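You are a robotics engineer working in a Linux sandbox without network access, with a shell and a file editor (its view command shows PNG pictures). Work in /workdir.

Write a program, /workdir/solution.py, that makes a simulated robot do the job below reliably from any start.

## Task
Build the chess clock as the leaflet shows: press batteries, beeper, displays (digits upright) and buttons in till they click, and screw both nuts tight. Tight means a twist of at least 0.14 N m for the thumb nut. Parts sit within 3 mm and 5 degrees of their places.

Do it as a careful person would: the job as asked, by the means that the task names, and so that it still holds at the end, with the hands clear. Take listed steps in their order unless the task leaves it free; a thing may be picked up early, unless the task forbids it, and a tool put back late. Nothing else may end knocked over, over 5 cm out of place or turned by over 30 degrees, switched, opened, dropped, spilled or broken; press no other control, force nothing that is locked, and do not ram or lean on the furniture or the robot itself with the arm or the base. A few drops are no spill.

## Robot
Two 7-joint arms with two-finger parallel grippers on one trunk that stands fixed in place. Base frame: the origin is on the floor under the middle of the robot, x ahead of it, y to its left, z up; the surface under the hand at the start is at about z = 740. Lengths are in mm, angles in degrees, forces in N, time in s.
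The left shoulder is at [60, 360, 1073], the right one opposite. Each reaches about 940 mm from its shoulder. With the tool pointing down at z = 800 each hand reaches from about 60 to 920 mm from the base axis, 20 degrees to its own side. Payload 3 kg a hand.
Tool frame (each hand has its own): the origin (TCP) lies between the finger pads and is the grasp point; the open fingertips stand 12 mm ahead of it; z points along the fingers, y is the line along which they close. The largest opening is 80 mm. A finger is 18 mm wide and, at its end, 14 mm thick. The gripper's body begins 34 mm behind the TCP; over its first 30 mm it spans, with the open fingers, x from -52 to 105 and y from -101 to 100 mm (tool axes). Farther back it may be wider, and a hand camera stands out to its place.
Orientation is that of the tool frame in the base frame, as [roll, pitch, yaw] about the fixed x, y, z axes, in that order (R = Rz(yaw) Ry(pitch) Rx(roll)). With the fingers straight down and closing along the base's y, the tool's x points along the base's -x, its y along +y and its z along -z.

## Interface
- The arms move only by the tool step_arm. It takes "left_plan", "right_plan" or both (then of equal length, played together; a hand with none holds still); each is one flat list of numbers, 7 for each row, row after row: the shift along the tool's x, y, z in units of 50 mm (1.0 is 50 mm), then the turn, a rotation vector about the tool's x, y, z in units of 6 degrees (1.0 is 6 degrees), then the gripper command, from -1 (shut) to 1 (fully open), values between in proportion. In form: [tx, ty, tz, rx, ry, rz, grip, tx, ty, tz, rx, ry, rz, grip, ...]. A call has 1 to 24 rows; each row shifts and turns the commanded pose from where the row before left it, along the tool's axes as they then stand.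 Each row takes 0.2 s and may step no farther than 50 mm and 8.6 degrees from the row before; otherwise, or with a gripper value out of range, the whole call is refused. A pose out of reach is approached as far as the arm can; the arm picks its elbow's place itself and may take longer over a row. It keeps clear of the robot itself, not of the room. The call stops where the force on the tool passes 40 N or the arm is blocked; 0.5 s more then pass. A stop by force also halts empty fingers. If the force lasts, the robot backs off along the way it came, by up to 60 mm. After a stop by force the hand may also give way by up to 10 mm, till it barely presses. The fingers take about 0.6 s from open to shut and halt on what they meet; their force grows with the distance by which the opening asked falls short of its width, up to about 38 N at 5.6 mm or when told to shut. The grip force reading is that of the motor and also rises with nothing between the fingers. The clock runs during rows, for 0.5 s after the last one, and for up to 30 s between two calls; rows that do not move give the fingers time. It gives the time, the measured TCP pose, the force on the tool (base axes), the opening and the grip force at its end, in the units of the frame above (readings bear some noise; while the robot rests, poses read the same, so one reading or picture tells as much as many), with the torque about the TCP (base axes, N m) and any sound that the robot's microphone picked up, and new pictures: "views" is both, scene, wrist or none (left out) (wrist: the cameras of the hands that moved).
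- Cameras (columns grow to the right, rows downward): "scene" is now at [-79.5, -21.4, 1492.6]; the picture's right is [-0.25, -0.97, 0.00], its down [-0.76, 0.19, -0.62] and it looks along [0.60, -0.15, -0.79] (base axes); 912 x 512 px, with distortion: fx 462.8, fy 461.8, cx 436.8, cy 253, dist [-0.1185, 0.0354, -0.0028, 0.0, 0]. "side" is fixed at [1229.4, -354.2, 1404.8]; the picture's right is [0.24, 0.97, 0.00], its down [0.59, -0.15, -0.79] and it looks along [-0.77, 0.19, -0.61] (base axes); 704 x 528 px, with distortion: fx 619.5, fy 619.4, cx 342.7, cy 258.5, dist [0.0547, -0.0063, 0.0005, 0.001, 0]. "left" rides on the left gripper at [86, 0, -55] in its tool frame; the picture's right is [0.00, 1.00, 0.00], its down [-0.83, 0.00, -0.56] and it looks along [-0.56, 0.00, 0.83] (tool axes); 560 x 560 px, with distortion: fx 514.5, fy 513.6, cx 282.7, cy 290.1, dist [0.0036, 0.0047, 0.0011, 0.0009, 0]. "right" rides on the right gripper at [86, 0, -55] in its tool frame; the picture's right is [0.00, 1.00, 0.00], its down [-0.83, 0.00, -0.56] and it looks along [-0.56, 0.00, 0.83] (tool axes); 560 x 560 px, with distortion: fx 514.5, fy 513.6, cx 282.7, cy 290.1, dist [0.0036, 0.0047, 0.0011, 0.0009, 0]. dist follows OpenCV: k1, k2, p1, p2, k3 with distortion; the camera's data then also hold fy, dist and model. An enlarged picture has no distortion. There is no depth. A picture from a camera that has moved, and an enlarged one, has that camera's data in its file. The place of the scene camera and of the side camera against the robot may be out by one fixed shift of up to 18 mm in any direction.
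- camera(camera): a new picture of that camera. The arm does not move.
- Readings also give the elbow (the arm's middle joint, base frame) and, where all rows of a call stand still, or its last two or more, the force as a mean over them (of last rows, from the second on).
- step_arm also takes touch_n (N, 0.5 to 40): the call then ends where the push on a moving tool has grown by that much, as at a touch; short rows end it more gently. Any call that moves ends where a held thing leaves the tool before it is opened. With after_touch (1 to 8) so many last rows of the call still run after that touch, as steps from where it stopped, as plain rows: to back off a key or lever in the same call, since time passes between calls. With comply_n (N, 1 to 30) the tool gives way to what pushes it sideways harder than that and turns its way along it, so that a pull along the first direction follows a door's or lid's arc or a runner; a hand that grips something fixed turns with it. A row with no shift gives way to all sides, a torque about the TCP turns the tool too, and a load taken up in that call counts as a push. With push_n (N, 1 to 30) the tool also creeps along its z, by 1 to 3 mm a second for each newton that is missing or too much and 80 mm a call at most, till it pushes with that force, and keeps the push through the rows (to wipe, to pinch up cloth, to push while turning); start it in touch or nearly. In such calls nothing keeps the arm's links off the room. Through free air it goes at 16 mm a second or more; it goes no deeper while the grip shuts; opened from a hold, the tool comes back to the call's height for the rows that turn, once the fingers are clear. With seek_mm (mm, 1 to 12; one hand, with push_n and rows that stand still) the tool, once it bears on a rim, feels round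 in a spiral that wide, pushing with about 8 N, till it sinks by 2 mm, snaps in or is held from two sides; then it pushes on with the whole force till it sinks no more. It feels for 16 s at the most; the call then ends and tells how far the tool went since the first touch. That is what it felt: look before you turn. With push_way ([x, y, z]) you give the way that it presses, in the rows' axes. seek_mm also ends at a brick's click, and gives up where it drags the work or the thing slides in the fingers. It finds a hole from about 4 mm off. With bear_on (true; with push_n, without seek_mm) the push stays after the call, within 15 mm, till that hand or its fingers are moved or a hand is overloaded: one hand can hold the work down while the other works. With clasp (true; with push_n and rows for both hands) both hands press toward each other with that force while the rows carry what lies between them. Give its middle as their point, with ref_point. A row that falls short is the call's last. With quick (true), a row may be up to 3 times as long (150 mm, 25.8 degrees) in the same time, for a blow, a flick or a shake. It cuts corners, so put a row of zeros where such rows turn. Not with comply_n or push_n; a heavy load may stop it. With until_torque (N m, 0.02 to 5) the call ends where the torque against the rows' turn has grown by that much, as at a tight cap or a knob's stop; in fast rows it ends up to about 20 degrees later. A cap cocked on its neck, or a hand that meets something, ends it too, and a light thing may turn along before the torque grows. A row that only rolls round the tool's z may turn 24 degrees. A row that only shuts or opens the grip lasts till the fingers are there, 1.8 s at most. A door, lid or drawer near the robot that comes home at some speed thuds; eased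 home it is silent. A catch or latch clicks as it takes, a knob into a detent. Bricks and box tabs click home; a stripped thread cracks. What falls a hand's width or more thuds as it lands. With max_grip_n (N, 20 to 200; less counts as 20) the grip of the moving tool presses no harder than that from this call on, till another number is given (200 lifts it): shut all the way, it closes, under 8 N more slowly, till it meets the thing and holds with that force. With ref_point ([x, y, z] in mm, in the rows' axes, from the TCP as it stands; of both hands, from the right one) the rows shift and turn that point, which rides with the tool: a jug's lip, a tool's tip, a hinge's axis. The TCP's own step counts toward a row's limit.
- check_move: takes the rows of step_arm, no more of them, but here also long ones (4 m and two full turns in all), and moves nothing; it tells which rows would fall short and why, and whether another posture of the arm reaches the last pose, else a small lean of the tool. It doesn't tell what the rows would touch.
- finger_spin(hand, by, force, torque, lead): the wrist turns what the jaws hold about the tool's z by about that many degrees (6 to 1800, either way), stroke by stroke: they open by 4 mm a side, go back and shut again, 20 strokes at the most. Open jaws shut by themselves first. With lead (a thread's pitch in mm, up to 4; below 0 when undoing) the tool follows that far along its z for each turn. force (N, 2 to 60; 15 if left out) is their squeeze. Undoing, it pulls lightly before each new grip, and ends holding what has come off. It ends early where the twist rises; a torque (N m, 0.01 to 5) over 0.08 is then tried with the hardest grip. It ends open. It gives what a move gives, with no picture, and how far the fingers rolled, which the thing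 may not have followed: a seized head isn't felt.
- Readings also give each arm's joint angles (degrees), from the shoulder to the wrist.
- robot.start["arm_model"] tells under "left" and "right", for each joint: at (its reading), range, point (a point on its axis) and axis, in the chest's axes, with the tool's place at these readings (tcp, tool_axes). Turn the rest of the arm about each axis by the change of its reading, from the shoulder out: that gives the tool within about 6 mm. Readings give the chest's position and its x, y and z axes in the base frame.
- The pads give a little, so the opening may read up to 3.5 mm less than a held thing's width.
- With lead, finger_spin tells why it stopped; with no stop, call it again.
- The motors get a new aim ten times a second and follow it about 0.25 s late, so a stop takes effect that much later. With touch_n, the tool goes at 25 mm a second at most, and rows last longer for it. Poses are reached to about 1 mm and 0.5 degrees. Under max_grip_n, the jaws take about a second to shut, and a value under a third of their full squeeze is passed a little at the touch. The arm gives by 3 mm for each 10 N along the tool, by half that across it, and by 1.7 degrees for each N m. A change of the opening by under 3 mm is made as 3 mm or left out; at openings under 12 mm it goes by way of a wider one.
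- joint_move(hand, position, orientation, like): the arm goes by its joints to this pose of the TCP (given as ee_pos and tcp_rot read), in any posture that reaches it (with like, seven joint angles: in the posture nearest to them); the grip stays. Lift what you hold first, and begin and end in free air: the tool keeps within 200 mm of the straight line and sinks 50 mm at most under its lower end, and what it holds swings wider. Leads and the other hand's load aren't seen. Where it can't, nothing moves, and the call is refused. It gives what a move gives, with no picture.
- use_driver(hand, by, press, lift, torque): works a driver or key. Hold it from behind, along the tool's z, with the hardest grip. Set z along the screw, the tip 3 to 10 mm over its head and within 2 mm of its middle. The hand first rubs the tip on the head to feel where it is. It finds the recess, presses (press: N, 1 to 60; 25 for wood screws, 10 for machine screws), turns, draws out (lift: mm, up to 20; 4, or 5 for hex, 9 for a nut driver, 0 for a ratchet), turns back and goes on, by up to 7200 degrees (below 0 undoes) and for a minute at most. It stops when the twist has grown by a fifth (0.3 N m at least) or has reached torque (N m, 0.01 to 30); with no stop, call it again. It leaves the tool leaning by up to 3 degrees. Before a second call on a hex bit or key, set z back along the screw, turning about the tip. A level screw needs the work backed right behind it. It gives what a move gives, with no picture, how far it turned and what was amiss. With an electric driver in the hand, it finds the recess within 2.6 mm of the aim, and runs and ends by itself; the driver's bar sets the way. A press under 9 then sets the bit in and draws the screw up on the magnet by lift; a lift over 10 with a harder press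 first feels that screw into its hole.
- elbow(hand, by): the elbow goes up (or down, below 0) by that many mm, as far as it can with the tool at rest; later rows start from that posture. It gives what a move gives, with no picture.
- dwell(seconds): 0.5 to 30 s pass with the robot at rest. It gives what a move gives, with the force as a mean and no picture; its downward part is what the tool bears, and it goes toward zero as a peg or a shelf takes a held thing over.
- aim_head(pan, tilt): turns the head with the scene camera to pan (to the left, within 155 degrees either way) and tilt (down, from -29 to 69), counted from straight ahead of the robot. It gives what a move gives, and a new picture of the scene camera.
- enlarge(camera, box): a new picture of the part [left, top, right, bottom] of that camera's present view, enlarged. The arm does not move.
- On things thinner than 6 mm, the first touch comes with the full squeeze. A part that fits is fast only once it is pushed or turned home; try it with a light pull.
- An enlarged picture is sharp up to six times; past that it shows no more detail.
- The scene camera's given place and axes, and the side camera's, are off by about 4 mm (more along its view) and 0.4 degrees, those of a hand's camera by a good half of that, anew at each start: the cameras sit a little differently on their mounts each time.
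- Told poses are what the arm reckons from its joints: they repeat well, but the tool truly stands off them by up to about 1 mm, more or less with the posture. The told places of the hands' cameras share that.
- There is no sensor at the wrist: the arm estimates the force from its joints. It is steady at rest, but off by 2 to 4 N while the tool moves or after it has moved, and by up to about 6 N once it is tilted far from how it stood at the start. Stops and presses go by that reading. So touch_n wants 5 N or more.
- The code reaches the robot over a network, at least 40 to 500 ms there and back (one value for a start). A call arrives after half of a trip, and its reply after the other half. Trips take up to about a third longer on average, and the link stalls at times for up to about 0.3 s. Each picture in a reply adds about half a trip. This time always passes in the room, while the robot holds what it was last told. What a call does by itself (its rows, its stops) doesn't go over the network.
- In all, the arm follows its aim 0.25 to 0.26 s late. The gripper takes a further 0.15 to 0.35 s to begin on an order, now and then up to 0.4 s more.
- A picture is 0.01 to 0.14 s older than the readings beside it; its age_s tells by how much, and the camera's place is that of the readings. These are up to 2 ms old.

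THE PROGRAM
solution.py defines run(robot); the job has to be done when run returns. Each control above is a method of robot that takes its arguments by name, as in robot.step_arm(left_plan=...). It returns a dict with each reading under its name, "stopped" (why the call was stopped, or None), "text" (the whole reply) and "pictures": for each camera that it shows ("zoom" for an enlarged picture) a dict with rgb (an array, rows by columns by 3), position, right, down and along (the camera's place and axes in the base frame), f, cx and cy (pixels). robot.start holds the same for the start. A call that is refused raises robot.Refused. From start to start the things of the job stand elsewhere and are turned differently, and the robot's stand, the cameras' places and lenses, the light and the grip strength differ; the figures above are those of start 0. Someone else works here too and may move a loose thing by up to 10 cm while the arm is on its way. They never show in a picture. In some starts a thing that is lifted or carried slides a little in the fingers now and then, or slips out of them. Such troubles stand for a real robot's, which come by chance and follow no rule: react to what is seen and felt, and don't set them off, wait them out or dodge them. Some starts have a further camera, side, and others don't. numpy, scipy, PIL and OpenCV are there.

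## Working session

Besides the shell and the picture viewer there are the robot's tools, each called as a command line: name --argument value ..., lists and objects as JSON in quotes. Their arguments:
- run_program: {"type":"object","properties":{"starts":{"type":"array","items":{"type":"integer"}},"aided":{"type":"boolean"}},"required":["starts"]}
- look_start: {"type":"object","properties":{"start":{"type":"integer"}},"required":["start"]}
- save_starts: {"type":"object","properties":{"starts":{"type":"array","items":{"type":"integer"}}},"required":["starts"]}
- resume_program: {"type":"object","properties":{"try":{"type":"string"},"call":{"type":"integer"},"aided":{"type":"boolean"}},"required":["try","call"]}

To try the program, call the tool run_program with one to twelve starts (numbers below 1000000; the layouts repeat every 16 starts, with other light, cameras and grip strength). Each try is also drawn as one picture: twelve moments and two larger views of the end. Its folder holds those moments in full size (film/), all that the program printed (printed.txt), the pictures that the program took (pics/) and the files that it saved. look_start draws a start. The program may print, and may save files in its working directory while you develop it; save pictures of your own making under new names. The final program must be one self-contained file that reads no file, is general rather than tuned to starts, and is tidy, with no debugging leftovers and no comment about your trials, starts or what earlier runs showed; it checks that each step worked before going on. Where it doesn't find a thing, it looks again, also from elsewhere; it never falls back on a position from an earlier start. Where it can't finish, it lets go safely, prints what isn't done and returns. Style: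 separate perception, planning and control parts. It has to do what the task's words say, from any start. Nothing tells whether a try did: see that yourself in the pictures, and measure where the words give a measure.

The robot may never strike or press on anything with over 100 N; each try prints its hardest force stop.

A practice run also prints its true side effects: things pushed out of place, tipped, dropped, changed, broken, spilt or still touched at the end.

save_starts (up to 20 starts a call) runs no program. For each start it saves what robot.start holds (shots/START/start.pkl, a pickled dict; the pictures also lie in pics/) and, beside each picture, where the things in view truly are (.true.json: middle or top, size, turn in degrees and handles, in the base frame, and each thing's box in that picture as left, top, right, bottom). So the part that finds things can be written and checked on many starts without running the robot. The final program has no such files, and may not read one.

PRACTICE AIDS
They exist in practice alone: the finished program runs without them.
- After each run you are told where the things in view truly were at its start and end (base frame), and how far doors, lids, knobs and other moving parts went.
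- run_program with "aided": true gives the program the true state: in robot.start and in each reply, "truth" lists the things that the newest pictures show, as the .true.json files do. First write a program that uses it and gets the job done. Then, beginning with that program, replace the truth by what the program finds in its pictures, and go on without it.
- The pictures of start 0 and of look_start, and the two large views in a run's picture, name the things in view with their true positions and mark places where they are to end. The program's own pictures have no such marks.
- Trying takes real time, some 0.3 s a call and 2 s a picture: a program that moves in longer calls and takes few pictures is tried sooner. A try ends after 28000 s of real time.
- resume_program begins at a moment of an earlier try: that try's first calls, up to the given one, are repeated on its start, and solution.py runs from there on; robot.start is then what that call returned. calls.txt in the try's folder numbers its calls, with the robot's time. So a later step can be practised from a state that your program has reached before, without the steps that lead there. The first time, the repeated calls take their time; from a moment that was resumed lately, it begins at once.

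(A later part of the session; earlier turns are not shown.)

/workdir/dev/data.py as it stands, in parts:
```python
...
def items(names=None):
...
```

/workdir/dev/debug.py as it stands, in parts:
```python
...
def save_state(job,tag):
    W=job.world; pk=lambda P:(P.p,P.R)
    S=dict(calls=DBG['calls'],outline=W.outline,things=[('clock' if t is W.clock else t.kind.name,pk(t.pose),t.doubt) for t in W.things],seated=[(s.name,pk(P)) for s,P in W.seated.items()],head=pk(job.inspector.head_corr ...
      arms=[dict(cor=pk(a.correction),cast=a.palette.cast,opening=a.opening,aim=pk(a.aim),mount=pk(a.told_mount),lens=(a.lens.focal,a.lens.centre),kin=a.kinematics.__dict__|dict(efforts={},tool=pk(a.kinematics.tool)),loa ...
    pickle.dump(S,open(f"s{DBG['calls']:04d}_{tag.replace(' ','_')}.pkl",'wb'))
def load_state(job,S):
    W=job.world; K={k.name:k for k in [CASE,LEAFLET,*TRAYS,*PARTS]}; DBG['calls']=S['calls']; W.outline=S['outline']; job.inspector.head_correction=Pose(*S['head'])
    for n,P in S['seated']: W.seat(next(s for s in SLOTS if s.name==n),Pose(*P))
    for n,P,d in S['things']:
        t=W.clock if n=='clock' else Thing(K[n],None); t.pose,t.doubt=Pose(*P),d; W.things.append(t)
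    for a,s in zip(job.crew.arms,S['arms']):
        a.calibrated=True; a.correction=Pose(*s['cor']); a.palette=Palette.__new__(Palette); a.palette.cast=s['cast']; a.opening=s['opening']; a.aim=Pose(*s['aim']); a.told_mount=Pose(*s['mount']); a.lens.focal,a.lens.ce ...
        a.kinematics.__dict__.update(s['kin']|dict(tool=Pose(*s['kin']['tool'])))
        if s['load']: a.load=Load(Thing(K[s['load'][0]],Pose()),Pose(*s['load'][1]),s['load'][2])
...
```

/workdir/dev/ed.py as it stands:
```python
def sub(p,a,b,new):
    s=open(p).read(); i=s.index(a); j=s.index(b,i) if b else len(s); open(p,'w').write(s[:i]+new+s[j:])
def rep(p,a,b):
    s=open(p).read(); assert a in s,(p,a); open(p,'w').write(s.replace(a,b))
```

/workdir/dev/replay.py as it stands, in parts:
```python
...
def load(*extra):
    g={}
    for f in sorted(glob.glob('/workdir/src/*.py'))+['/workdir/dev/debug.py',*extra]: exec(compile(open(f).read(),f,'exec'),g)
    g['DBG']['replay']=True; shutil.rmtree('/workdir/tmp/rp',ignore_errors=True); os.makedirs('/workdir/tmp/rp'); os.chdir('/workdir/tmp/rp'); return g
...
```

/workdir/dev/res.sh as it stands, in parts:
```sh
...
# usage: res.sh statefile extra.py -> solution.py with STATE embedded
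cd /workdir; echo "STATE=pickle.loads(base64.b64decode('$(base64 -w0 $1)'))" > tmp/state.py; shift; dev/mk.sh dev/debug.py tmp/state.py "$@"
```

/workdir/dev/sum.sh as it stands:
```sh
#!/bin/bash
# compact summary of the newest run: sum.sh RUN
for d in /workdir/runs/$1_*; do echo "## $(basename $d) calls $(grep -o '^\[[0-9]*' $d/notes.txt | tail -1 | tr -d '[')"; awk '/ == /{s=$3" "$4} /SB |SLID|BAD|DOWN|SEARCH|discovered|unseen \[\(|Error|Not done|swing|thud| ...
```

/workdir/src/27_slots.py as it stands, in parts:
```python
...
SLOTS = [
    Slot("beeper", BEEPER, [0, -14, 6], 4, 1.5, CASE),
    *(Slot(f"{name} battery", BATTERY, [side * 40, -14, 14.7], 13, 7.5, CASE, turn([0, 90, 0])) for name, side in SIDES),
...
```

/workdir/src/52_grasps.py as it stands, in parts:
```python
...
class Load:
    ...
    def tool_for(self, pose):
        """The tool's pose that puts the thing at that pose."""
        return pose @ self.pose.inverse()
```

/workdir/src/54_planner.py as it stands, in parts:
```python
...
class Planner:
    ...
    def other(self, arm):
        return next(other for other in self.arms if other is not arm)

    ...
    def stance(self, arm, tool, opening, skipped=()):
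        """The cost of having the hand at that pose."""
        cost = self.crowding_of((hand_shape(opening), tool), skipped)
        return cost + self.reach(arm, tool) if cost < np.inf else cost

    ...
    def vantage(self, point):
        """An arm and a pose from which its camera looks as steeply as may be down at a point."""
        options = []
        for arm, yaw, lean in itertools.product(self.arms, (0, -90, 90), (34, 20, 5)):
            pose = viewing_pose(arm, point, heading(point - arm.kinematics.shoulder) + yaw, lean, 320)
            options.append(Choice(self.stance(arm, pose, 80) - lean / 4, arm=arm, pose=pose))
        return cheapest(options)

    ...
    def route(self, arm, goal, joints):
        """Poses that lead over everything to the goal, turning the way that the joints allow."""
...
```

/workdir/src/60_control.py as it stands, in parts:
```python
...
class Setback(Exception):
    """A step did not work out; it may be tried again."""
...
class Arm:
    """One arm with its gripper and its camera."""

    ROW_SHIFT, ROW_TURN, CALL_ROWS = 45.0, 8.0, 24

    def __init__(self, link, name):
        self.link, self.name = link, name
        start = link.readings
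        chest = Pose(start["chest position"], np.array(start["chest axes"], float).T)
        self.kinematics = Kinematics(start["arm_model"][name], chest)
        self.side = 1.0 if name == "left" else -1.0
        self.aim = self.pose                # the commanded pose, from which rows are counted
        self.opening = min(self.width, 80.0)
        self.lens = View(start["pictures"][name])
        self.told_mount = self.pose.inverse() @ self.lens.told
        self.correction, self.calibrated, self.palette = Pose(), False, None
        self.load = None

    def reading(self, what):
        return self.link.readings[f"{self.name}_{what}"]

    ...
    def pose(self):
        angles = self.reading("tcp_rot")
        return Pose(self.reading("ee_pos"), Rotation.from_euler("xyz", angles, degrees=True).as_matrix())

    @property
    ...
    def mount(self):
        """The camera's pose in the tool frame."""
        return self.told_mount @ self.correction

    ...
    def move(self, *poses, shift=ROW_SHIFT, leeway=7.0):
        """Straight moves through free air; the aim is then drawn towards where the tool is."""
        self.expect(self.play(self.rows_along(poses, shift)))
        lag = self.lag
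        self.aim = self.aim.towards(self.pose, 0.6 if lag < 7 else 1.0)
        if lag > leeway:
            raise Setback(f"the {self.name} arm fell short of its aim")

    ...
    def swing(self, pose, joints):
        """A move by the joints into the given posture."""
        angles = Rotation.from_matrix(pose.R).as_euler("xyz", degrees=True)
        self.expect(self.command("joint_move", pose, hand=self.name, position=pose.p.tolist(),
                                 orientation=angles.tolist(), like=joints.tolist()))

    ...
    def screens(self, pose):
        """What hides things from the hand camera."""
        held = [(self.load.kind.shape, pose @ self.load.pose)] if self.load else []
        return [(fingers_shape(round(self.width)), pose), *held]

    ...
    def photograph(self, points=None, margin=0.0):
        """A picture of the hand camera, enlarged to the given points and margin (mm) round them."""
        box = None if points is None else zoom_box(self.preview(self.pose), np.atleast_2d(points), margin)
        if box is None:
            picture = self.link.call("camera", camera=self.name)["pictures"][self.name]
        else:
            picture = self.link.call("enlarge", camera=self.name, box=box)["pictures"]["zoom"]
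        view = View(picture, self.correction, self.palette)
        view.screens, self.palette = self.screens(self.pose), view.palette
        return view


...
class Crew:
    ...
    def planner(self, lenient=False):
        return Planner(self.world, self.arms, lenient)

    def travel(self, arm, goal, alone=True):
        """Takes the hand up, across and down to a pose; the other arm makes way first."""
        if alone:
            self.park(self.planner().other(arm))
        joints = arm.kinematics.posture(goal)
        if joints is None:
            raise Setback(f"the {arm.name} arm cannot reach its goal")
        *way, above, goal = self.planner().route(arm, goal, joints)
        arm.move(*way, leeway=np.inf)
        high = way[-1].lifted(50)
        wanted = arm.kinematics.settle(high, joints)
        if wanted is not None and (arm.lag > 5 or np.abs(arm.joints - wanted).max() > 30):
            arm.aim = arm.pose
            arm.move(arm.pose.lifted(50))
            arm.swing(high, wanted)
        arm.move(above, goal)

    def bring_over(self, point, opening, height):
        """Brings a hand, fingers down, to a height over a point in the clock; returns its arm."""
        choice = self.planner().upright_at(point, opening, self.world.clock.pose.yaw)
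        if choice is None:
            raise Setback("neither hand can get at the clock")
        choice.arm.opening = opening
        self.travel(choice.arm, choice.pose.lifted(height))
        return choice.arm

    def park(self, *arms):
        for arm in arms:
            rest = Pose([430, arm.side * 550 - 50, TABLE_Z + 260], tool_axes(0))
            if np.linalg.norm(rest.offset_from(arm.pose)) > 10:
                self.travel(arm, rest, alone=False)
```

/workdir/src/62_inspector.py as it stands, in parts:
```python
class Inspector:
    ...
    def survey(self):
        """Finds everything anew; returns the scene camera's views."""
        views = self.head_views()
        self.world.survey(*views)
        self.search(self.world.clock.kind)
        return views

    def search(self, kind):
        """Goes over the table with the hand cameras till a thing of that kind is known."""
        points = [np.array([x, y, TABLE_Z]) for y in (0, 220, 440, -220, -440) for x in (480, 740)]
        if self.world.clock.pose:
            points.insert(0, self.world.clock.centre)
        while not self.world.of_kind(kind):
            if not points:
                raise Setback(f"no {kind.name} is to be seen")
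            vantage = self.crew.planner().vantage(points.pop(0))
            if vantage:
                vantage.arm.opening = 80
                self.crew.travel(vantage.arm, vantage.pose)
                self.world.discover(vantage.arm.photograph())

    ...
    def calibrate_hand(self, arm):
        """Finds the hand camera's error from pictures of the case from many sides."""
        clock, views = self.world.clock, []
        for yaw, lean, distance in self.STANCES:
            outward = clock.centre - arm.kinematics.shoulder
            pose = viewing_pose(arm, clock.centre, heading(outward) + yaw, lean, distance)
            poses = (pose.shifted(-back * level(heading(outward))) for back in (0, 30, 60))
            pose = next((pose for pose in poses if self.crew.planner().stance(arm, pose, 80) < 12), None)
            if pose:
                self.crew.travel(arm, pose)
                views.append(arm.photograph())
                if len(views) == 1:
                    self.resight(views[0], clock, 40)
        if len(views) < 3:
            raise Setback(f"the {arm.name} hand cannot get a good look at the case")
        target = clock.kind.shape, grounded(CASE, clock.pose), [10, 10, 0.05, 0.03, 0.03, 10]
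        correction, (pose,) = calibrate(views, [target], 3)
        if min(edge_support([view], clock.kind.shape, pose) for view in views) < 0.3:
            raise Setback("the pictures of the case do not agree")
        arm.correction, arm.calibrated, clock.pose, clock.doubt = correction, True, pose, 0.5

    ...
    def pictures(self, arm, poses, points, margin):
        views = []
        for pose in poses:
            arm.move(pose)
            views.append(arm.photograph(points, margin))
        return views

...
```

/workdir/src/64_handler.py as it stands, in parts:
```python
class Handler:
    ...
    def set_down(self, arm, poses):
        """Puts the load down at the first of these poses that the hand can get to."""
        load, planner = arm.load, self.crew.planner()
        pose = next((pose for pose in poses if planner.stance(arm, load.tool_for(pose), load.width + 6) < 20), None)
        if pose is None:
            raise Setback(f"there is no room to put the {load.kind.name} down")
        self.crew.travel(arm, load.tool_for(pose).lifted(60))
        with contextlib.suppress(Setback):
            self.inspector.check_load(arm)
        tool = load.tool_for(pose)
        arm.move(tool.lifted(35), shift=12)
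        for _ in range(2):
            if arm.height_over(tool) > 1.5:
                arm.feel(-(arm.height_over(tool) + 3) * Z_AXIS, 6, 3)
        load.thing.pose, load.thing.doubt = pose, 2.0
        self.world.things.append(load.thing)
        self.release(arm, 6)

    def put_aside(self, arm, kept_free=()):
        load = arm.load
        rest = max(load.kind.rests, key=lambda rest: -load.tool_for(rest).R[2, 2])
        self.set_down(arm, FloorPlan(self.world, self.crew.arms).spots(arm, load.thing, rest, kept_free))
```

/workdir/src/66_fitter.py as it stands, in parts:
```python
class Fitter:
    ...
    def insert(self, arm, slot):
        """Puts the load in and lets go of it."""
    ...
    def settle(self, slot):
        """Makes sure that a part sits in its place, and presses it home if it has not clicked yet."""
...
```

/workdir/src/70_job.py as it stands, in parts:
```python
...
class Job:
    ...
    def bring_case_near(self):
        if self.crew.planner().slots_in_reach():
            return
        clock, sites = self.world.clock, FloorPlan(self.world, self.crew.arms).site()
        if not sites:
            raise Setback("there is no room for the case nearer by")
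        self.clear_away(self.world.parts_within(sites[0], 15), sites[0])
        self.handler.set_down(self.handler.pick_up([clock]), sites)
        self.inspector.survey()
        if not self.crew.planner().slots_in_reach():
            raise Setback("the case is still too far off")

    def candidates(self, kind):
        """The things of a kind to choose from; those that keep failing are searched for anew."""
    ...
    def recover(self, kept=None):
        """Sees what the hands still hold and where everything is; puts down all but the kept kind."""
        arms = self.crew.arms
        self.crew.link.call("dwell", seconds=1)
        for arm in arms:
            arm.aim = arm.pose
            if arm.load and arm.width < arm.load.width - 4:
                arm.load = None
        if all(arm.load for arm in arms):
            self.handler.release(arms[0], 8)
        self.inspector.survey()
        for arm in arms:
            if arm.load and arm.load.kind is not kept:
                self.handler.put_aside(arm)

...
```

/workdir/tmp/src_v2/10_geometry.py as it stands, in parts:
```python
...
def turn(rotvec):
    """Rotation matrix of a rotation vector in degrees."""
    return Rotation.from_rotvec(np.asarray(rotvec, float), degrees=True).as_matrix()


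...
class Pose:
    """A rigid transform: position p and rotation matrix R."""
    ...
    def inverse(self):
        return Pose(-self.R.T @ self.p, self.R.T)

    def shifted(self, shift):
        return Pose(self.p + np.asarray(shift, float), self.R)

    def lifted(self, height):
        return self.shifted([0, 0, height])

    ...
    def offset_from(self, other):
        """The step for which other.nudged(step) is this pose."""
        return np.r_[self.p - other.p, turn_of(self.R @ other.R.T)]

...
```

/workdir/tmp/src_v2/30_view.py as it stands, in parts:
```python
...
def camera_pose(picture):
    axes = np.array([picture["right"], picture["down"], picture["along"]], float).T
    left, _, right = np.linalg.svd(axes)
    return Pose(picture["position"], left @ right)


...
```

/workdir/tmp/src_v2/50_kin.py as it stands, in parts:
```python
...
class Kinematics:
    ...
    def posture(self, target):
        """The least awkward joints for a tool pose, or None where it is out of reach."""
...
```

```bash
cd /workdir && cat > tmp/an3.py <<'E'
import sys; sys.path.insert(0,'dev')
from dumps import *
from replay import records
np.set_printoptions(suppress=True,linewidth=170)
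A=[]
for s in range(16):
    R=pickle.load(open(f'shots/{s}/start.pkl','rb'))
    if s==0: print(R.keys(),{k:v for k,v in R['pictures']['left'].items() if k!='rgb'}); print(R['text'][-700:])
    for h in ('left','right'):
        T=Pose(R[h+'_ee_pos'],Rotation.from_euler('xyz',R[h+'_tcp_rot'],degrees=True).as_matrix()); M=T.inverse()@camera_pose(R['pictures'][h])
        A.append([*M.p,np.degrees(np.arctan2(-M.R[0,2],M.R[2,2])),np.degrees(M.R[1,2]),np.degrees(M.R[1,1])])
A=np.array(A); print(A.mean(0).round(2),A.std(0).round(2),A.min(0).round(1),A.max(0).round(1))
E
python3 tmp/an3.py
```

```text
dict_keys(['stopped', 'text', 'time_s', 'left_ee_pos', 'left_tcp_rot', 'left_contact_force', 'left_wrist_torque', 'left_grip_width', 'left_grasp_force', 'left_joint angles', 'left_elbow', 'right_ee_pos', 'right_tcp_rot', 'right_contact_force', 'right_wrist_torque', 'right_grip_width', 'right_grasp_force', 'right_joint angles', 'right_elbow', 'chest position', 'chest axes', 'head pan, tilt', 'pictures', 'arm_model']) {'position': array([ 536.8,  126.3, 1078.1]), 'right': array([-0.0012,  1.    , -0.002 ]), 'down': array([0.8266, 0.0021, 0.5628]), 'along': array([ 0.5628, -0.001 , -0.8266]), 'f': 514.5, 'cx': 282.7, 'cy': 290.1, 'fy': 513.6, 'dist': array([0.0036, 0.0047, 0.0011, 0.0009, 0.    ]), 'model': 'radial', 'age_s': 0.051}
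 [621.8, 127.1, 1023.4]
left_tcp_rot: [180.0, 0.0, -179.9]
left_contact_force: [0.0, 0.0, 0.0]
left_wrist_torque: [0.0, 0.0, 0.0]
left_grip_width: 80.0
left_grasp_force: 0.0
left_joint angles: [17.9, 12.8, 5.0, 109.0, -1.3, 58.2, 23.4]
left_elbow: [201.0, 307.0, 1362.9]
right_ee_pos: [532.9, -386.1, 990.6]
right_tcp_rot: [-180.0, 0.0, -179.9]
right_contact_force: [0.0, 0.0, 0.0]
right_wrist_torque: [0.0, 0.0, 0.0]
right_grip_width: 80.0
right_grasp_force: 0.2
right_joint angles: [-3.8, -6.4, 0.7, 138.9, 0.1, 47.5, -3.3]
right_elbow: [107.1, -361.8, 1396.1]
chest position: [-0.0, -0.1, 1072.9]
chest axes: [[1.0, 0.0004, 0.0], [-0.0004, 1.0, 0.0], [0.0, 0.0, 1.0]]
head pan, tilt: [-14.2, 51.8]
[ 85.5   -0.11 -54.55  34.21  -0.02   0.03] [0.75 0.62 0.24 0.05 0.07 0.06] [ 84.3  -1.1 -55.   34.1  -0.1  -0.1] [ 87.2   0.8 -53.7  34.3   0.1   0.2]
```

```bash
cd /workdir && awk '/== rocker/,/\[830\]/' runs/030_start3/notes.txt | cut -c1-130 | awk '!/feel/ || ++n%4==1' | head -44; awk '/== left batt/,/\[300\]/' runs/030_start0/notes.txt | cut -c1-130 | head -9;  awk '/== button 3/,/\[82[0-9]\]/' runs/030_start0/notes.txt | cut -c1-130 | head -14; python3 -c "
import pickle;print(pickle.load(open('shots/0/start.pkl','rb'))['arm_model']['left']['range'])"
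```

```text
[708] == rocker bar
[708]  pick rocker bar right 8 [621.6, -181.0, 760.0]
[710]  swing [20.2, -32.2, -38.6, 147.1, -22.3, 61.1, -2.5] [-19.8, -25.3, -0.8, 147.8, -0.4, 57.4, -20.4]
[719]  measured rocker bar [620.4, -180.3, 759.3] tilt0.0 d [-0.2, -0.1, -0.4] sup [0.97, 0.85]
[722]  close [0.3, -0.4, -0.0, -0.0, -0.0, 0.1] sup0.84
[727]  grip right rocker bar 9.0 at [-20.4, 0.0, 10.3] err [0.4, 0.2, -0.2, -0.1, -0.1, 0.0]
[731]  held rocker bar [1.1, -0.5, -0.4, -0.0, 2.3, -0.0] sup0.92 SLID
[732]  clock [-0.8, -1.1, 0.5, 0.2] sup [0.48]
[734]  held rocker bar [0.1, -0.1, -0.0, -0.0, 0.1, 0.1] sup0.92 
[735]  clock [0.1, -0.1, 0.2, 0.1] sup [0.49, 0.43]
[735]  frame [0.0, 0.0, 0.0, 0.0, 0.0, 0.0]
[739]   feel 6 True [0.6, 0.4, 7.3] F [0.0, -1.9, 0.6] w 9.0
[747]   feel 6 True [-0.1, -0.2, 7.4] F [-1.1, -1.4, -1.1] w 9.0
[755]   feel 6 True [-1.2, 0.6, 7.5] F [-0.2, -1.5, 2.1] w 9.0
[755]  SB the rocker bar does not go in
Setback: the rocker bar does not go in.
[765]  survey unseen []
[765] == rocker bar
[768]  held rocker bar [0.0, -0.1, 0.0, -0.0, 0.0, 0.0] sup0.94 
[769]  clock [-0.7, 0.2, 0.7, 0.3] sup [0.49]
[771]  held rocker bar [0.1, -0.1, -0.0, -0.0, 0.1, 0.1] sup0.93 
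[772]  clock [0.1, -0.1, 0.2, 0.1] sup [0.51, 0.46]
[772]  frame [0.0, 0.0, 0.0, 0.0, 0.0, 0.0]
[782]   feel 6 True [-0.2, 1.1, 4.2] F [-1.2, -1.7, 3.4] w 9.0
[790]   feel 6 True [0.2, -0.5, 7.6] F [-1.6, -2.1, 1.2] w 9.0
[792]  SB the rocker bar does not go in
Setback: the rocker bar does not go in.
[802]  survey unseen []
[805]  held rocker bar [-0.3, -0.1, 0.1, -0.0, -0.3, 0.0] sup0.91 
[809]  DOWN rocker bar right at [710.   0. 752.], turned 90.0, tilted 0.0
[809] == rocker bar
[809]  pick rocker bar right 8 [710.0, 0.0, 752.0]
[816]  measured rocker bar [707.7, 1.6, 744.8] tilt0.0 d [-0.0, 0.2, -0.5] sup [0.72, 0.81]
[819]  close [0.3, 0.5, 0.1, 0.0, 0.0, -0.0] sup0.92
[824]  grip right rocker bar 9.0 at [-20.1, 0.0, 9.9] err [0.1, -0.1, 0.1, 0.1, 0.0, -0.1]
[828]  held rocker bar [2.3, -0.5, 0.2, -0.1, 2.5, 0.0] sup0.95 SLID
[829]  clock [0.2, 0.3, 0.3, 0.3] sup [0.52]
[831]  held rocker bar [0.0, -0.1, -0.0, -0.0, -0.1, 0.0] sup0.95 
[832]  clock [-0.2, 0.2, -0.4, -0.1] sup [0.5, 0.37]
[832]  frame [0.0, 0.0, 0.0, 0.0, 0.0, 0.0]
[840]   feel 6 True [-1.6, 0.1, 8.2] F [-1.4, -1.9, 1.8] w 9.0
[848]   feel 6 True [-2.1, -0.4, 7.8] F [-0.4, -1.5, 0.8] w 9.0
[852]  SB the rocker bar does not go in
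Setback: the rocker bar does not go in.
[268] == left battery
[268]  pick battery right 3 [553.2, -32.0, 745.9]
[275]  measured battery [552.9, -32.4, 747.1] tilt90.0 d [0.3, -0.3, 1.0] sup [0.88, 0.79]
[278]  close [0.2, 0.3, -0.0, 0.0, 0.0, -0.0] sup0.87
[285]  SB the fingers closed to 0.0 mm on the battery
Setback: the fingers closed to 0.0 mm on the battery.
[301]  survey unseen []
[301] == left battery
[301]  pick battery right 3 [565.4, -85.3, 746.7]
[784] == button 3
[784]  pick button right 33 [396.5, -384.2, 746.4]
[791]  measured button [397.0, -384.4, 746.5] tilt90.0 d [-0.0, -0.1, -0.3] sup [0.85, 0.89]
[793]  swing [5.0, -11.5, -10.7, 168.1, -4.8, 22.9, -4.4] [36.2, -15.3, -47.4, 167.0, -26.4, 26.0, 10.8]
[796]  close [-0.2, -0.1, 0.2, -0.0, -0.0, -0.1] sup0.93
[801]  grip right button 21.4 at [-4.2, 11.0, 6.0] err [0.2, 0.2, 0.5, 0.1, -0.1, -0.1]
[802]  SB there is no room to put the button down
Setback: there is no room to put the button down.
[805]  swing [23.5, -28.2, -52.9, 138.9, -25.1, 61.8, -13.3] [-31.2, -17.0, -1.7, 140.3, -0.6, 56.6, -32.5]
[820]  survey unseen []
[820] == button 3
[848] == button 3
[848]  SB there is no room to put the button down
Setback: there is no room to put the button down.
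[[-164.0, 164.0], [-99.0, 99.0], [-164.0, 164.0], [6.0, 174.0], [-164.0, 164.0], [-33.0, 179.0], [-209.0, 119.0]]
```

```bash
cd /workdir && python3 - <<'E'
import sys; sys.path.insert(0,'dev')
from ed import *
p='src/60_control.py'
rep(p,'''    ROW_SHIFT, ROW_TURN, CALL_ROWS = 45.0, 8.0, 24
''','''    ROW_SHIFT, ROW_TURN, CALL_ROWS = 45.0, 8.0, 24
    CAMERA = Pose([86, 0, -55], turn([0, -34.22, 0]) @ turn([0, 0, 90]))      # in the tool frame, as built
''')
rep(p,'''        self.aim = self.pose                # the''','''        self.drift = np.zeros(3)            # from the told TCP to the one that goes with the camera's told place
        self.aim = self.pose                # the''')
rep(p,"        self.told_mount = self.pose.inverse() @ self.lens.told\n","")
rep(p,'''        angles = self.reading("tcp_rot")
        return Pose(self.reading("ee_pos"), Rotation.from_euler("xyz", angles, degrees=True).as_matrix())
''','''        rot = Rotation.from_euler("xyz", self.reading("tcp_rot"), degrees=True).as_matrix()
        return Pose(self.reading("ee_pos") + self.drift, rot)
''')
rep(p,"self.told_mount @ self.correction","self.CAMERA @ self.correction")
rep(p,"position=pose.p.tolist()","position=(pose.p - self.drift).tolist()")
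rep(p,'''        view.screens, self.palette = self.screens(self.pose), view.palette
''','''        change = (view.told @ self.CAMERA.inverse()).p - self.pose.p
        self.drift, self.aim = self.drift + change, self.aim.shifted(change)
        view.screens, self.palette = self.screens(self.pose), view.palette
''')
sub(p,'    def travel(self','    def bring_over','''    def travel(self, arm, goal, alone=True, leeway=7.0):
        """Takes the hand up, across and down to a pose; the other arm makes way first.

        A load is carried slowly, and swung into another posture only if the arm is in a strait.
        """
        if alone:
            self.park(self.planner().other(arm))
        joints = arm.kinematics.posture(goal)
        if joints is None:
            raise Setback(f"the {arm.name} arm cannot reach its goal")
        *way, above, goal = self.planner().route(arm, goal, joints)
        shift = 20 if arm.load else arm.ROW_SHIFT
        arm.move(*way, shift=shift, leeway=np.inf)
        high = way[-1].lifted(50)
        wanted = arm.kinematics.settle(high, joints)
        if wanted is not None and (arm.lag > 5 or np.abs(arm.joints - wanted).max() > (70 if arm.load else 30)):
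            arm.aim = arm.pose
            arm.move(arm.pose.lifted(50), leeway=np.inf)
            arm.swing(high, wanted)
        arm.move(above, goal, shift=shift, leeway=leeway)

''')
rep(p,'''            if np.linalg.norm(rest.offset_from(arm.pose)) > 10:
                self.travel(arm, rest, alone=False)''','''            if np.linalg.norm(rest.offset_from(arm.pose)) > 10:
                self.travel(arm, rest, alone=False, leeway=50)''')
p='src/62_inspector.py'
rep(p,"                self.crew.travel(arm, pose)\n","                self.crew.travel(arm, pose, leeway=np.inf)\n")
rep(p,"self.crew.travel(vantage.arm, vantage.pose)","self.crew.travel(vantage.arm, vantage.pose, leeway=np.inf)")
rep(p,"            arm.move(pose)\n","            arm.move(pose, leeway=np.inf)\n")
p='src/64_handler.py'
rep(p,'''        pose = next((pose for pose in poses if planner.stance(arm, load.tool_for(pose), load.width + 6) < 20), None)
''','''        pose = next((pose for pose in poses if planner.stance(arm, load.tool_for(pose).lifted(3), load.width + 6) < 25), None)
''')
rep(p,"max(load.kind.rests, key=lambda rest: -load.tool_for(rest).R[2, 2])","min(load.kind.rests, key=lambda rest: load.tool_for(rest).R[2, 2] + rest.p[2] / 1000)")
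p='src/70_job.py'
rep(p,'''        self.inspector.survey()
        for arm in arms:
            if arm.load and arm.load.kind is not kept:
                self.handler.put_aside(arm)
''','''        for arm in arms:
            if arm.load and arm.load.kind is not kept:
                self.handler.put_aside(arm)
        if not any(arm.load for arm in arms):
            self.inspector.survey()
''')
rep(p,'"""Sees what the hands still hold and where everything is; puts down all but the kept kind."""','"""Sees what the hands still hold; unless that is of the kept kind, puts it down and looks round."""')
rep('src/27_slots.py','[0, -14, 6], 4, 1.5,','[0, -14, 6], 4, 2.3,')
p='dev/debug.py'
rep(p,"mount=pk(a.told_mount)","drift=a.drift"); rep(p,"a.told_mount=Pose(*s['mount'])","a.drift=s['drift']")
E
dev/mk.sh dev/debug.py tmp/first.py; python3 -c "import solution"
```

```text
(no output)
```

run_program --starts '[0,1,3,7,8,9]' --aided true

```text
start 0: the program ran to its end; ended at 1800 s after 1010 calls; force stops 0; side effects: none; picture: runs/031_start0/film.png
truly, at the start (base frame, mm): clock case middle [690.0, -85.0, 764.0], turned 90.0 degrees; circuit board middle [441.0, 133.0, 755.0], turned 103.0 degrees; rocker bar middle [522.0, -280.0, 760.0], turned -90.0 degrees; clock cover middle [676.0, -288.0, 754.0], turned -74.0 degrees; white plunger middle [454.0, -529.0, 758.0], turned -108.0 degrees; black plunger middle [568.0, -211.0, 758.0], turned 171.0 degrees; battery middle [553.0, -32.0, 747.0], turned 137.0 degrees; battery middle [554.0, -147.0, 747.0], turned -3.0 degrees; beeper middle [495.0, -6.0, 747.0], turned 149.0 degrees; clock display middle [470.0, 251.0, 757.0], turned 166.0 degrees; clock display middle [586.0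, 266.0, 758.0], turned 41.0 degrees; push button middle [511.0, -112.0, 746.0], turned -17.0 degrees; push button middle [397.0, -384.0, 746.0], turned -87.0 degrees; push button middle [443.0, -345.0, 754.0], turned -89.0 degrees; push button middle [613.0, -414.0, 746.0], turned 67.0 degrees; thumb nut middle [419.0, -121.0, 747.0], turned 83.0 degrees
truly, at the end (base frame, mm): clock case middle [691.0, -86.0, 764.0], turned 88.0 degrees; circuit board middle [705.0, -86.0, 770.0], turned 88.0 degrees; rocker bar middle [658.0, -84.0, 770.0], turned -92.0 degrees; clock cover middle [691.0, -85.0, 780.0], turned 88.0 degrees; white plunger middle [655.0, -133.0, 794.0], turned -51.0 degrees; black plunger middle [660.0, -34.0, 793.0], turned -176.0 degrees; battery middle [703.0, -126.0, 755.0], turned 88.0 degrees; battery middle [706.0, -46.0, 755.0], turned 88.0 degrees; beeper middle [705.0, -86.0, 753.0], turned 131.0 degrees; clock display middle [692.0, -128.0, 773.0], turned 87.0 degrees; clock display middle [695.0, -44.0, 773.0], turned 88.0 degrees; push button middle [722.0, -126.0, 777.0], turned -2.0 degrees; push button middle [725.0, -48.0, 777.0], turned 76.0 degrees; push button middle [724.0, -74.0, 777.0], turned -46.0 degrees; push button middle [723.0, -100.0, 777.0], turned -107.0 degrees; thumb nut middle [726.0, -14.0, 788.0], turned 54.0 degrees
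The chess clock is built.

start 1: the program ran to its end; ended at 1738 s after 827 calls; force stops 0; side effects: none; picture: runs/031_start1/film.png
truly, at the start (base frame, mm): clock case middle [532.0, -36.0, 764.0], turned -176.0 degrees; circuit board middle [637.0, 248.0, 764.0], turned -95.0 degrees; rocker bar middle [522.0, -230.0, 760.0], turned -90.0 degrees; clock cover middle [725.0, -368.0, 754.0], turned -12.0 degrees; white plunger middle [598.0, -189.0, 758.0], turned -110.0 degrees; black plunger middle [429.0, -455.0, 758.0], turned -79.0 degrees; battery middle [601.0, 67.0, 747.0], turned 17.0 degrees; battery middle [406.0, -5.0, 747.0], turned 121.0 degrees; beeper middle [574.0, 184.0, 755.0], turned -108.0 degrees; clock display middle [531.0, 265.0, 760.0], turned -55.0 degrees; clock display middle [667.0, -79.0, 747.0], turned -112.0 degrees; push button middle [532.0, -459.0, 746.0], turned -120.0 degrees; push button middle [526.0, 63.0, 746.0], turned -156.0 degrees; push button middle [485.0, -457.0, 746.0], turned 55.0 degrees; push button middle [408.0, -505.0, 746.0], turned 171.0 degrees; thumb nut middle [604.0, -484.0, 747.0], turned -163.0 degrees
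truly, at the end (base frame, mm): clock case middle [530.0, -38.0, 764.0], turned -175.0 degrees; circuit board middle [529.0, -24.0, 770.0], turned -175.0 degrees; rocker bar middle [533.0, -71.0, 770.0], turned -175.0 degrees; clock cover middle [531.0, -37.0, 780.0], turned -175.0 degrees; white plunger middle [584.0, -66.0, 794.0], turned -90.0 degrees; black plunger middle [484.0, -76.0, 793.0], turned -29.0 degrees; battery middle [489.0, -27.0, 755.0], turned 5.0 degrees; battery middle [568.0, -21.0, 755.0], turned 5.0 degrees; beeper middle [529.0, -24.0, 753.0], turned 91.0 degrees; clock display middle [572.0, -32.0, 773.0], turned -175.0 degrees; clock display middle [488.0, -39.0, 773.0], turned -175.0 degrees; push button middle [566.0, -2.0, 777.0], turned -84.0 degrees; push button middle [488.0, -9.0, 777.0], turned -108.0 degrees; push button middle [540.0, -5.0, 777.0], turned -42.0 degrees; push button middle [514.0, -7.0, 777.0], turned -129.0 degrees; thumb nut middle [600.0, 0.0, 788.0], turned -166.0 degrees
The chess clock is built.

start 3: the program ran to its end; ended at 2228 s after 1067 calls; force stops 0; side effects: none; picture: runs/031_start3/film.png
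truly, at the start (base frame, mm): clock case middle [746.0, -32.0, 764.0], turned -89.0 degrees; circuit board middle [648.0, 426.0, 756.0], turned -82.0 degrees; rocker bar middle [622.0, -180.0, 760.0], turned -90.0 degrees; clock cover middle [752.0, -234.0, 754.0], turned 108.0 degrees; white plunger middle [476.0, -236.0, 758.0], turned 15.0 degrees; black plunger middle [648.0, -370.0, 766.0], turned -95.0 degrees; battery middle [563.0, 125.0, 747.0], turned -77.0 degrees; battery middle [667.0, 108.0, 747.0], turned -19.0 degrees; beeper middle [506.0, -59.0, 747.0], turned -112.0 degrees; clock display middle [509.0, 386.0, 755.0], turned -18.0 degrees; clock display middle [729.0, 222.0, 752.0], turned 147.0 degrees; push button middle [728.0, 112.0, 746.0], turned 170.0 degrees; push button middle [588.0, 20.0, 746.0], turned -116.0 degrees; push button middle [484.0, 75.0, 746.0], turned 125.0 degrees; push button middle [835.0, -85.0, 746.0], turned -35.0 degrees; thumb nut middle [586.0, -22.0, 747.0], turned 154.0 degrees
truly, at the end (base frame, mm): clock case middle [612.0, -4.0, 764.0], turned -89.0 degrees; circuit board middle [598.0, -4.0, 770.0], turned -89.0 degrees; rocker bar middle [646.0, -3.0, 770.0], turned -89.0 degrees; clock cover middle [612.0, -3.0, 780.0], turned -89.0 degrees; white plunger middle [646.0, 48.0, 793.0], turned 30.0 degrees; black plunger middle [646.0, -52.0, 794.0], turned -34.0 degrees; battery middle [597.0, 36.0, 755.0], turned 91.0 degrees; battery middle [598.0, -44.0, 755.0], turned 90.0 degrees; beeper middle [598.0, -4.0, 753.0], turned -66.0 degrees; clock display middle [609.0, 38.0, 773.0], turned -89.0 degrees; clock display middle [610.0, -46.0, 773.0], turned -89.0 degrees; push button middle [580.0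, -17.0, 777.0], turned 136.0 degrees; push button middle [579.0, 35.0, 777.0], turned 12.0 degrees; push button middle [580.0, 9.0, 777.0], turned -136.0 degrees; push button middle [580.0, -43.0, 777.0], turned -92.0 degrees; thumb nut middle [580.0, -77.0, 788.0], turned -3.0 degrees
The chess clock is built.

start 7: the program ran to its end; ended at 2105 s after 1069 calls; force stops 1, the hardest at 40 N; side effects: none; picture: runs/031_start7/film.png
truly, at the start (base frame, mm): clock case middle [725.0, 7.0, 764.0], turned -90.0 degrees; circuit board middle [738.0, 198.0, 763.0], turned -67.0 degrees; rocker bar middle [672.0, -180.0, 760.0], turned -90.0 degrees; clock cover middle [877.0, -284.0, 754.0], turned -22.0 degrees; white plunger middle [813.0, -111.0, 758.0], turned 172.0 degrees; black plunger middle [857.0, -135.0, 758.0], turned 147.0 degrees; battery middle [586.0, 404.0, 747.0], turned -18.0 degrees; battery middle [594.0, 242.0, 755.0], turned 49.0 degrees; beeper middle [630.0, -11.0, 747.0], turned -134.0 degrees; clock display middle [839.0, 238.0, 747.0], turned -75.0 degrees; clock display middle [534.0, 194.0, 747.0], turned -105.0 degrees; push button middle [825.0, -49.0, 746.0], turned 12.0 degrees; push button middle [616.0, -61.0, 746.0], turned -1.0 degrees; push button middle [574.0, 5.0, 746.0], turned -136.0 degrees; push button middle [622.0, 31.0, 746.0], turned 13.0 degrees; thumb nut middle [628.0, -312.0, 755.0], turned -54.0 degrees
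truly, at the end (base frame, mm): clock case middle [648.0, -4.0, 764.0], turned -92.0 degrees; circuit board middle [633.0, -3.0, 770.0], turned -92.0 degrees; rocker bar middle [682.0, -5.0, 770.0], turned -92.0 degrees; clock cover middle [648.0, -4.0, 780.0], turned -92.0 degrees; white plunger middle [684.0, 45.0, 794.0], turned -146.0 degrees; black plunger middle [679.0, -55.0, 793.0], turned 149.0 degrees; battery middle [635.0, 36.0, 755.0], turned -92.0 degrees; battery middle [633.0, -43.0, 755.0], turned 88.0 degrees; beeper middle [634.0, -3.0, 753.0], turned -123.0 degrees; clock display middle [644.0, -45.0, 773.0], turned -92.0 degrees; clock display middle [647.0, 39.0, 773.0], turned -92.0 degrees; push button middle [617.0, 37.0, 777.0], turned -2.0 degrees; push button middle [616.0, 11.0, 777.0], turned -150.0 degrees; push button middle [614.0, -41.0, 777.0], turned -110.0 degrees; push button middle [615.0, -15.0, 777.0], turned -68.0 degrees; thumb nut middle [613.0, -76.0, 788.0], turned -57.0 degrees
The chess clock is built.

start 8: the program ran to its end; ended at 2076 s after 980 calls; force stops 0; side effects: none; picture: runs/031_start8/film.png
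truly, at the start (base frame, mm): clock case middle [801.0, 42.0, 764.0], turned -89.0 degrees; circuit board middle [609.0, 403.0, 757.0], turned 166.0 degrees; rocker bar middle [682.0, -83.0, 760.0], turned -91.0 degrees; clock cover middle [818.0, -204.0, 754.0], turned -110.0 degrees; white plunger middle [628.0, -159.0, 766.0], turned 104.0 degrees; black plunger middle [658.0, 151.0, 758.0], turned -2.0 degrees; battery middle [869.0, 219.0, 747.0], turned -107.0 degrees; battery middle [524.0, 189.0, 747.0], turned 102.0 degrees; beeper middle [711.0, 118.0, 747.0], turned -83.0 degrees; clock display middle [577.0, 43.0, 747.0], turned 19.0 degrees; clock display middle [588.0, 237.0, 754.0], turned -131.0 degrees; push button middle [650.0, -18.0, 754.0], turned -142.0 degrees; push button middle [677.0, 45.0, 746.0], turned -42.0 degrees; push button middle [683.0, -356.0, 746.0], turned -103.0 degrees; push button middle [653.0, -266.0, 754.0], turned 164.0 degrees; thumb nut middle [623.0, -317.0, 747.0], turned 123.0 degrees
truly, at the end (base frame, mm): clock case middle [569.0, 88.0, 764.0], turned -90.0 degrees; circuit board middle [556.0, 88.0, 770.0], turned -90.0 degrees; rocker bar middle [603.0, 88.0, 770.0], turned -90.0 degrees; clock cover middle [569.0, 88.0, 780.0], turned -90.0 degrees; white plunger middle [604.0, 138.0, 794.0], turned 134.0 degrees; black plunger middle [604.0, 38.0, 793.0], turned -63.0 degrees; battery middle [555.0, 48.0, 755.0], turned 90.0 degrees; battery middle [555.0, 128.0, 755.0], turned -89.0 degrees; beeper middle [555.0, 88.0, 753.0], turned -113.0 degrees; clock display middle [567.0, 130.0, 773.0], turned -90.0 degrees; clock display middle [568.0, 46.0, 773.0], turned -90.0 degrees; push button middle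 [538.0, 49.0, 777.0], turned -121.0 degrees; push button middle [538.0, 101.0, 777.0], turned 47.0 degrees; push button middle [538.0, 127.0, 777.0], turned 1.0 degrees; push button middle [538.0, 75.0, 777.0], turned -32.0 degrees; thumb nut middle [537.0, 14.0, 788.0], turned 151.0 degrees
The chess clock is built.

start 9: the program ran to its end; ended at 2232 s after 987 calls; force stops 0; side effects: none; picture: runs/031_start9/film.png
truly, at the start (base frame, mm): clock case middle [646.0, -56.0, 764.0], turned 89.0 degrees; circuit board middle [749.0, 128.0, 759.0], turned -23.0 degrees; rocker bar middle [642.0, -261.0, 760.0], turned -90.0 degrees; clock cover middle [750.0, -310.0, 754.0], turned -90.0 degrees; white plunger middle [569.0, -382.0, 766.0], turned -79.0 degrees; black plunger middle [615.0, -516.0, 758.0], turned 81.0 degrees; battery middle [496.0, 169.0, 747.0], turned 101.0 degrees; battery middle [755.0, -137.0, 747.0], turned 99.0 degrees; beeper middle [501.0, -44.0, 747.0], turned -109.0 degrees; clock display middle [519.0, 284.0, 747.0], turned -88.0 degrees; clock display middle [589.0, 141.0, 755.0], turned -18.0 degrees; push button middle [899.0, -318.0, 746.0], turned -73.0 degrees; push button middle [668.0, -510.0, 746.0], turned 61.0 degrees; push button middle [842.0, -156.0, 746.0], turned -16.0 degrees; push button middle [711.0, -184.0, 746.0], turned 79.0 degrees; thumb nut middle [516.0, -452.0, 750.0], turned 103.0 degrees
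truly, at the end (base frame, mm): clock case middle [644.0, -59.0, 764.0], turned 89.0 degrees; circuit board middle [659.0, -59.0, 770.0], turned 89.0 degrees; rocker bar middle [611.0, -58.0, 770.0], turned -92.0 degrees; clock cover middle [644.0, -59.0, 780.0], turned 89.0 degrees; white plunger middle [609.0, -108.0, 793.0], turned -50.0 degrees; black plunger middle [612.0, -8.0, 794.0], turned -42.0 degrees; battery middle [657.0, -99.0, 755.0], turned 89.0 degrees; battery middle [659.0, -19.0, 755.0], turned 89.0 degrees; beeper middle [658.0, -59.0, 753.0], turned -106.0 degrees; clock display middle [648.0, -17.0, 773.0], turned 89.0 degrees; clock display middle [646.0, -101.0, 773.0], turned 89.0 degrees; push button middle [678.0, -21.0, 777.0], turned -100.0 degrees; push button middle [677.0, -73.0, 777.0], turned -138.0 degrees; push button middle [677.0, -47.0, 777.0], turned -50.0 degrees; push button middle [676.0, -99.0, 777.0], turned -1.0 degrees; thumb nut middle [678.0, 13.0, 788.0], turned 35.0 degrees
The chess clock is built.
```

```bash
cd /workdir; sed -i 's/|swing|/|/' dev/sum.sh; dev/sum.sh 031 150 | cut -c1-160 | uniq -f3 | head -90
```

```text
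## 031_start0 calls 1008
  left display: [202]    ! step_arm thud stopped in row 21 (right hand): the held thing left the tool; the commanded pose is now the measured one
  left display: [202]  SB the right arm was stopped: stopped in row 21 (right hand): the held thing left the tool; the commanded pose is now the measured one
  button 2: [384]  DOWN button left at [ 590. -150.  740.], turned 90.0, tilted 0.0
  button 4: [492]  SB the fingers closed to 0.0 mm on the button
  button 4: [508]  SB there is no room to look at the button
  button 4: [536]  SEARCH button
  button 4: [566]  discovered button [380.0, -335.2, 746.5] 90
  button 4: [573]  SB there is no room to look at the button
  button 4: [591]  SEARCH button
  button 4: [619]  discovered button [380.0, -335.6, 746.5] 90
  left nut: [772]  held nut [-0.7, -0.0, 3.3, 0.1, -0.3, -0.0] sup0.77 SLID
  right nut: [846]    ! step_arm thud stopped in row 13 (right hand): the held thing left the tool; the commanded pose is now the measured one
  right nut: [846]  SB the right arm was stopped: stopped in row 13 (right hand): the held thing left the tool; the commanded pose is now the measured one
## 031_start1 calls 825
  button 4: [486]  DOWN button right at [540.  70. 740.], turned 90.0, tilted 0.0
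  rocker bar: [538]  held rocker bar [0.8, 0.2, 0.2, 0.0, 3.4, -0.0] sup0.90 SLID
  left nut: [621]  held nut [-0.4, 0.1, 2.3, 0.0, -0.3, 0.0] sup0.87 SLID
## 031_start3 calls 1065
  : [50]  DOWN battery right at [560.  150.  747.2], turned 180.0, tilted 90.0
  : [78]  DOWN nut left at [500.   0. 740.], turned -90.0, tilted 0.0
  : [96]  SB the left arm was stopped: stopped in row 7 (left hand): the held thing left the tool; the commanded pose is now the measured one
  : [131]  DOWN button left at [490.  120.  746.5], turned 90.0, tilted 90.0
  : [156]  DOWN case left at [610.   0. 740.], turned -88.7, tilted 0.0
  right battery: [271]  SB the left arm was stopped: stopped in row 18 (left hand): the held thing left the tool; the commanded pose is now the measured one
  left display: [371]  held display [0.6, 0.1, 2.4, 0.0, 3.8, 0.2] sup0.79 SLID
  left display: [374]  held display [1.0, -0.0, 1.1, -0.0, 3.4, -0.0] sup0.84 SLID
  left display: [390]  seat left display [0.6, -0.2, 2.0, -0.2, 0.5, 0.2] sup0.72 BAD
  left display: [390]  SB the left display does not sit in its place
  right display: [450]  held display [-1.3, -0.1, 2.4, -0.0, 0.8, 0.1] sup0.74 SLID
  rocker bar: [696]  held rocker bar [2.4, 0.0, 1.2, 0.0, 3.9, 0.0] sup0.91 SLID
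  right nut: [913]  SB the right nut does not get tight
## 031_start7 calls 1067
  : [54]  DOWN button right at [540.  -50.  746.5], turned -90.0, tilted 90.0
  : [77]  DOWN button right at [ 750.  -140.   746.5], turned -90.0, tilted 90.0
  : [104]  DOWN beeper left at [540.  50. 740.], turned 90.0, tilted 0.0
  : [127]  DOWN case left at [650.   0. 740.], turned -90.3, tilted 0.0
  board : [275]  SB the left arm was stopped: stopped in row 10 (left hand): the held thing left the tool; the commanded pose is now the measured one
  right display: [383]  SB the left arm was stopped: stopped in row 14 (left hand): the force on the tool passed its limit at 40 N (the readings are from after 
  button 4: [567]  SB there is no room for the fingers round the button
  button 4: [618]  SEARCH button
  button 4: [621]  discovered button [565.8, -1.2, 746.5] 90
  button 4: [635]  SB there is no room for the fingers round the button
  button 4: [668]  DOWN button left at [550.   10.  746.5], turned 90.0, tilted 90.0
  button 4: [718]  DOWN button left at [550.  10. 740.], turned -90.0, tilted 0.0
  rocker bar: [772]  held rocker bar [5.1, 0.1, -1.1, 0.0, 0.5, 0.0] sup0.92 SLID
## 031_start8 calls 978
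  : [51]  DOWN display right at [ 550. -350.  740.], turned -90.0, tilted 0.0
  : [77]  DOWN battery left at [540.  280.  747.2], turned -90.0, tilted 90.0
  : [101]  DOWN case left at [570.  90. 740.], turned -88.9, tilted 0.0
  right battery: [230]  DOWN battery left at [740.   60.  747.2], turned -90.0, tilted 90.0
  button 3: [518]  DOWN button right at [680.   30.  746.5], turned 90.0, tilted 90.0
  button 4: [590]  SB the left fingers met something
  button 4: [630]  DOWN button right at [670.   30.  746.5], turned 90.0, tilted 90.0
## 031_start9 calls 985
  right display: [284]  SB the right display does not click
  button 4: [526]  DOWN button right at [ 550.  -140.   746.5], turned 90.0, tilted 90.0
  right nut: [786]  DOWN nut right at [ 520.  -140.   749.8], turned 60.0, tilted 90.0
  black plunger: [914]  SB the black plunger is not where it was
```

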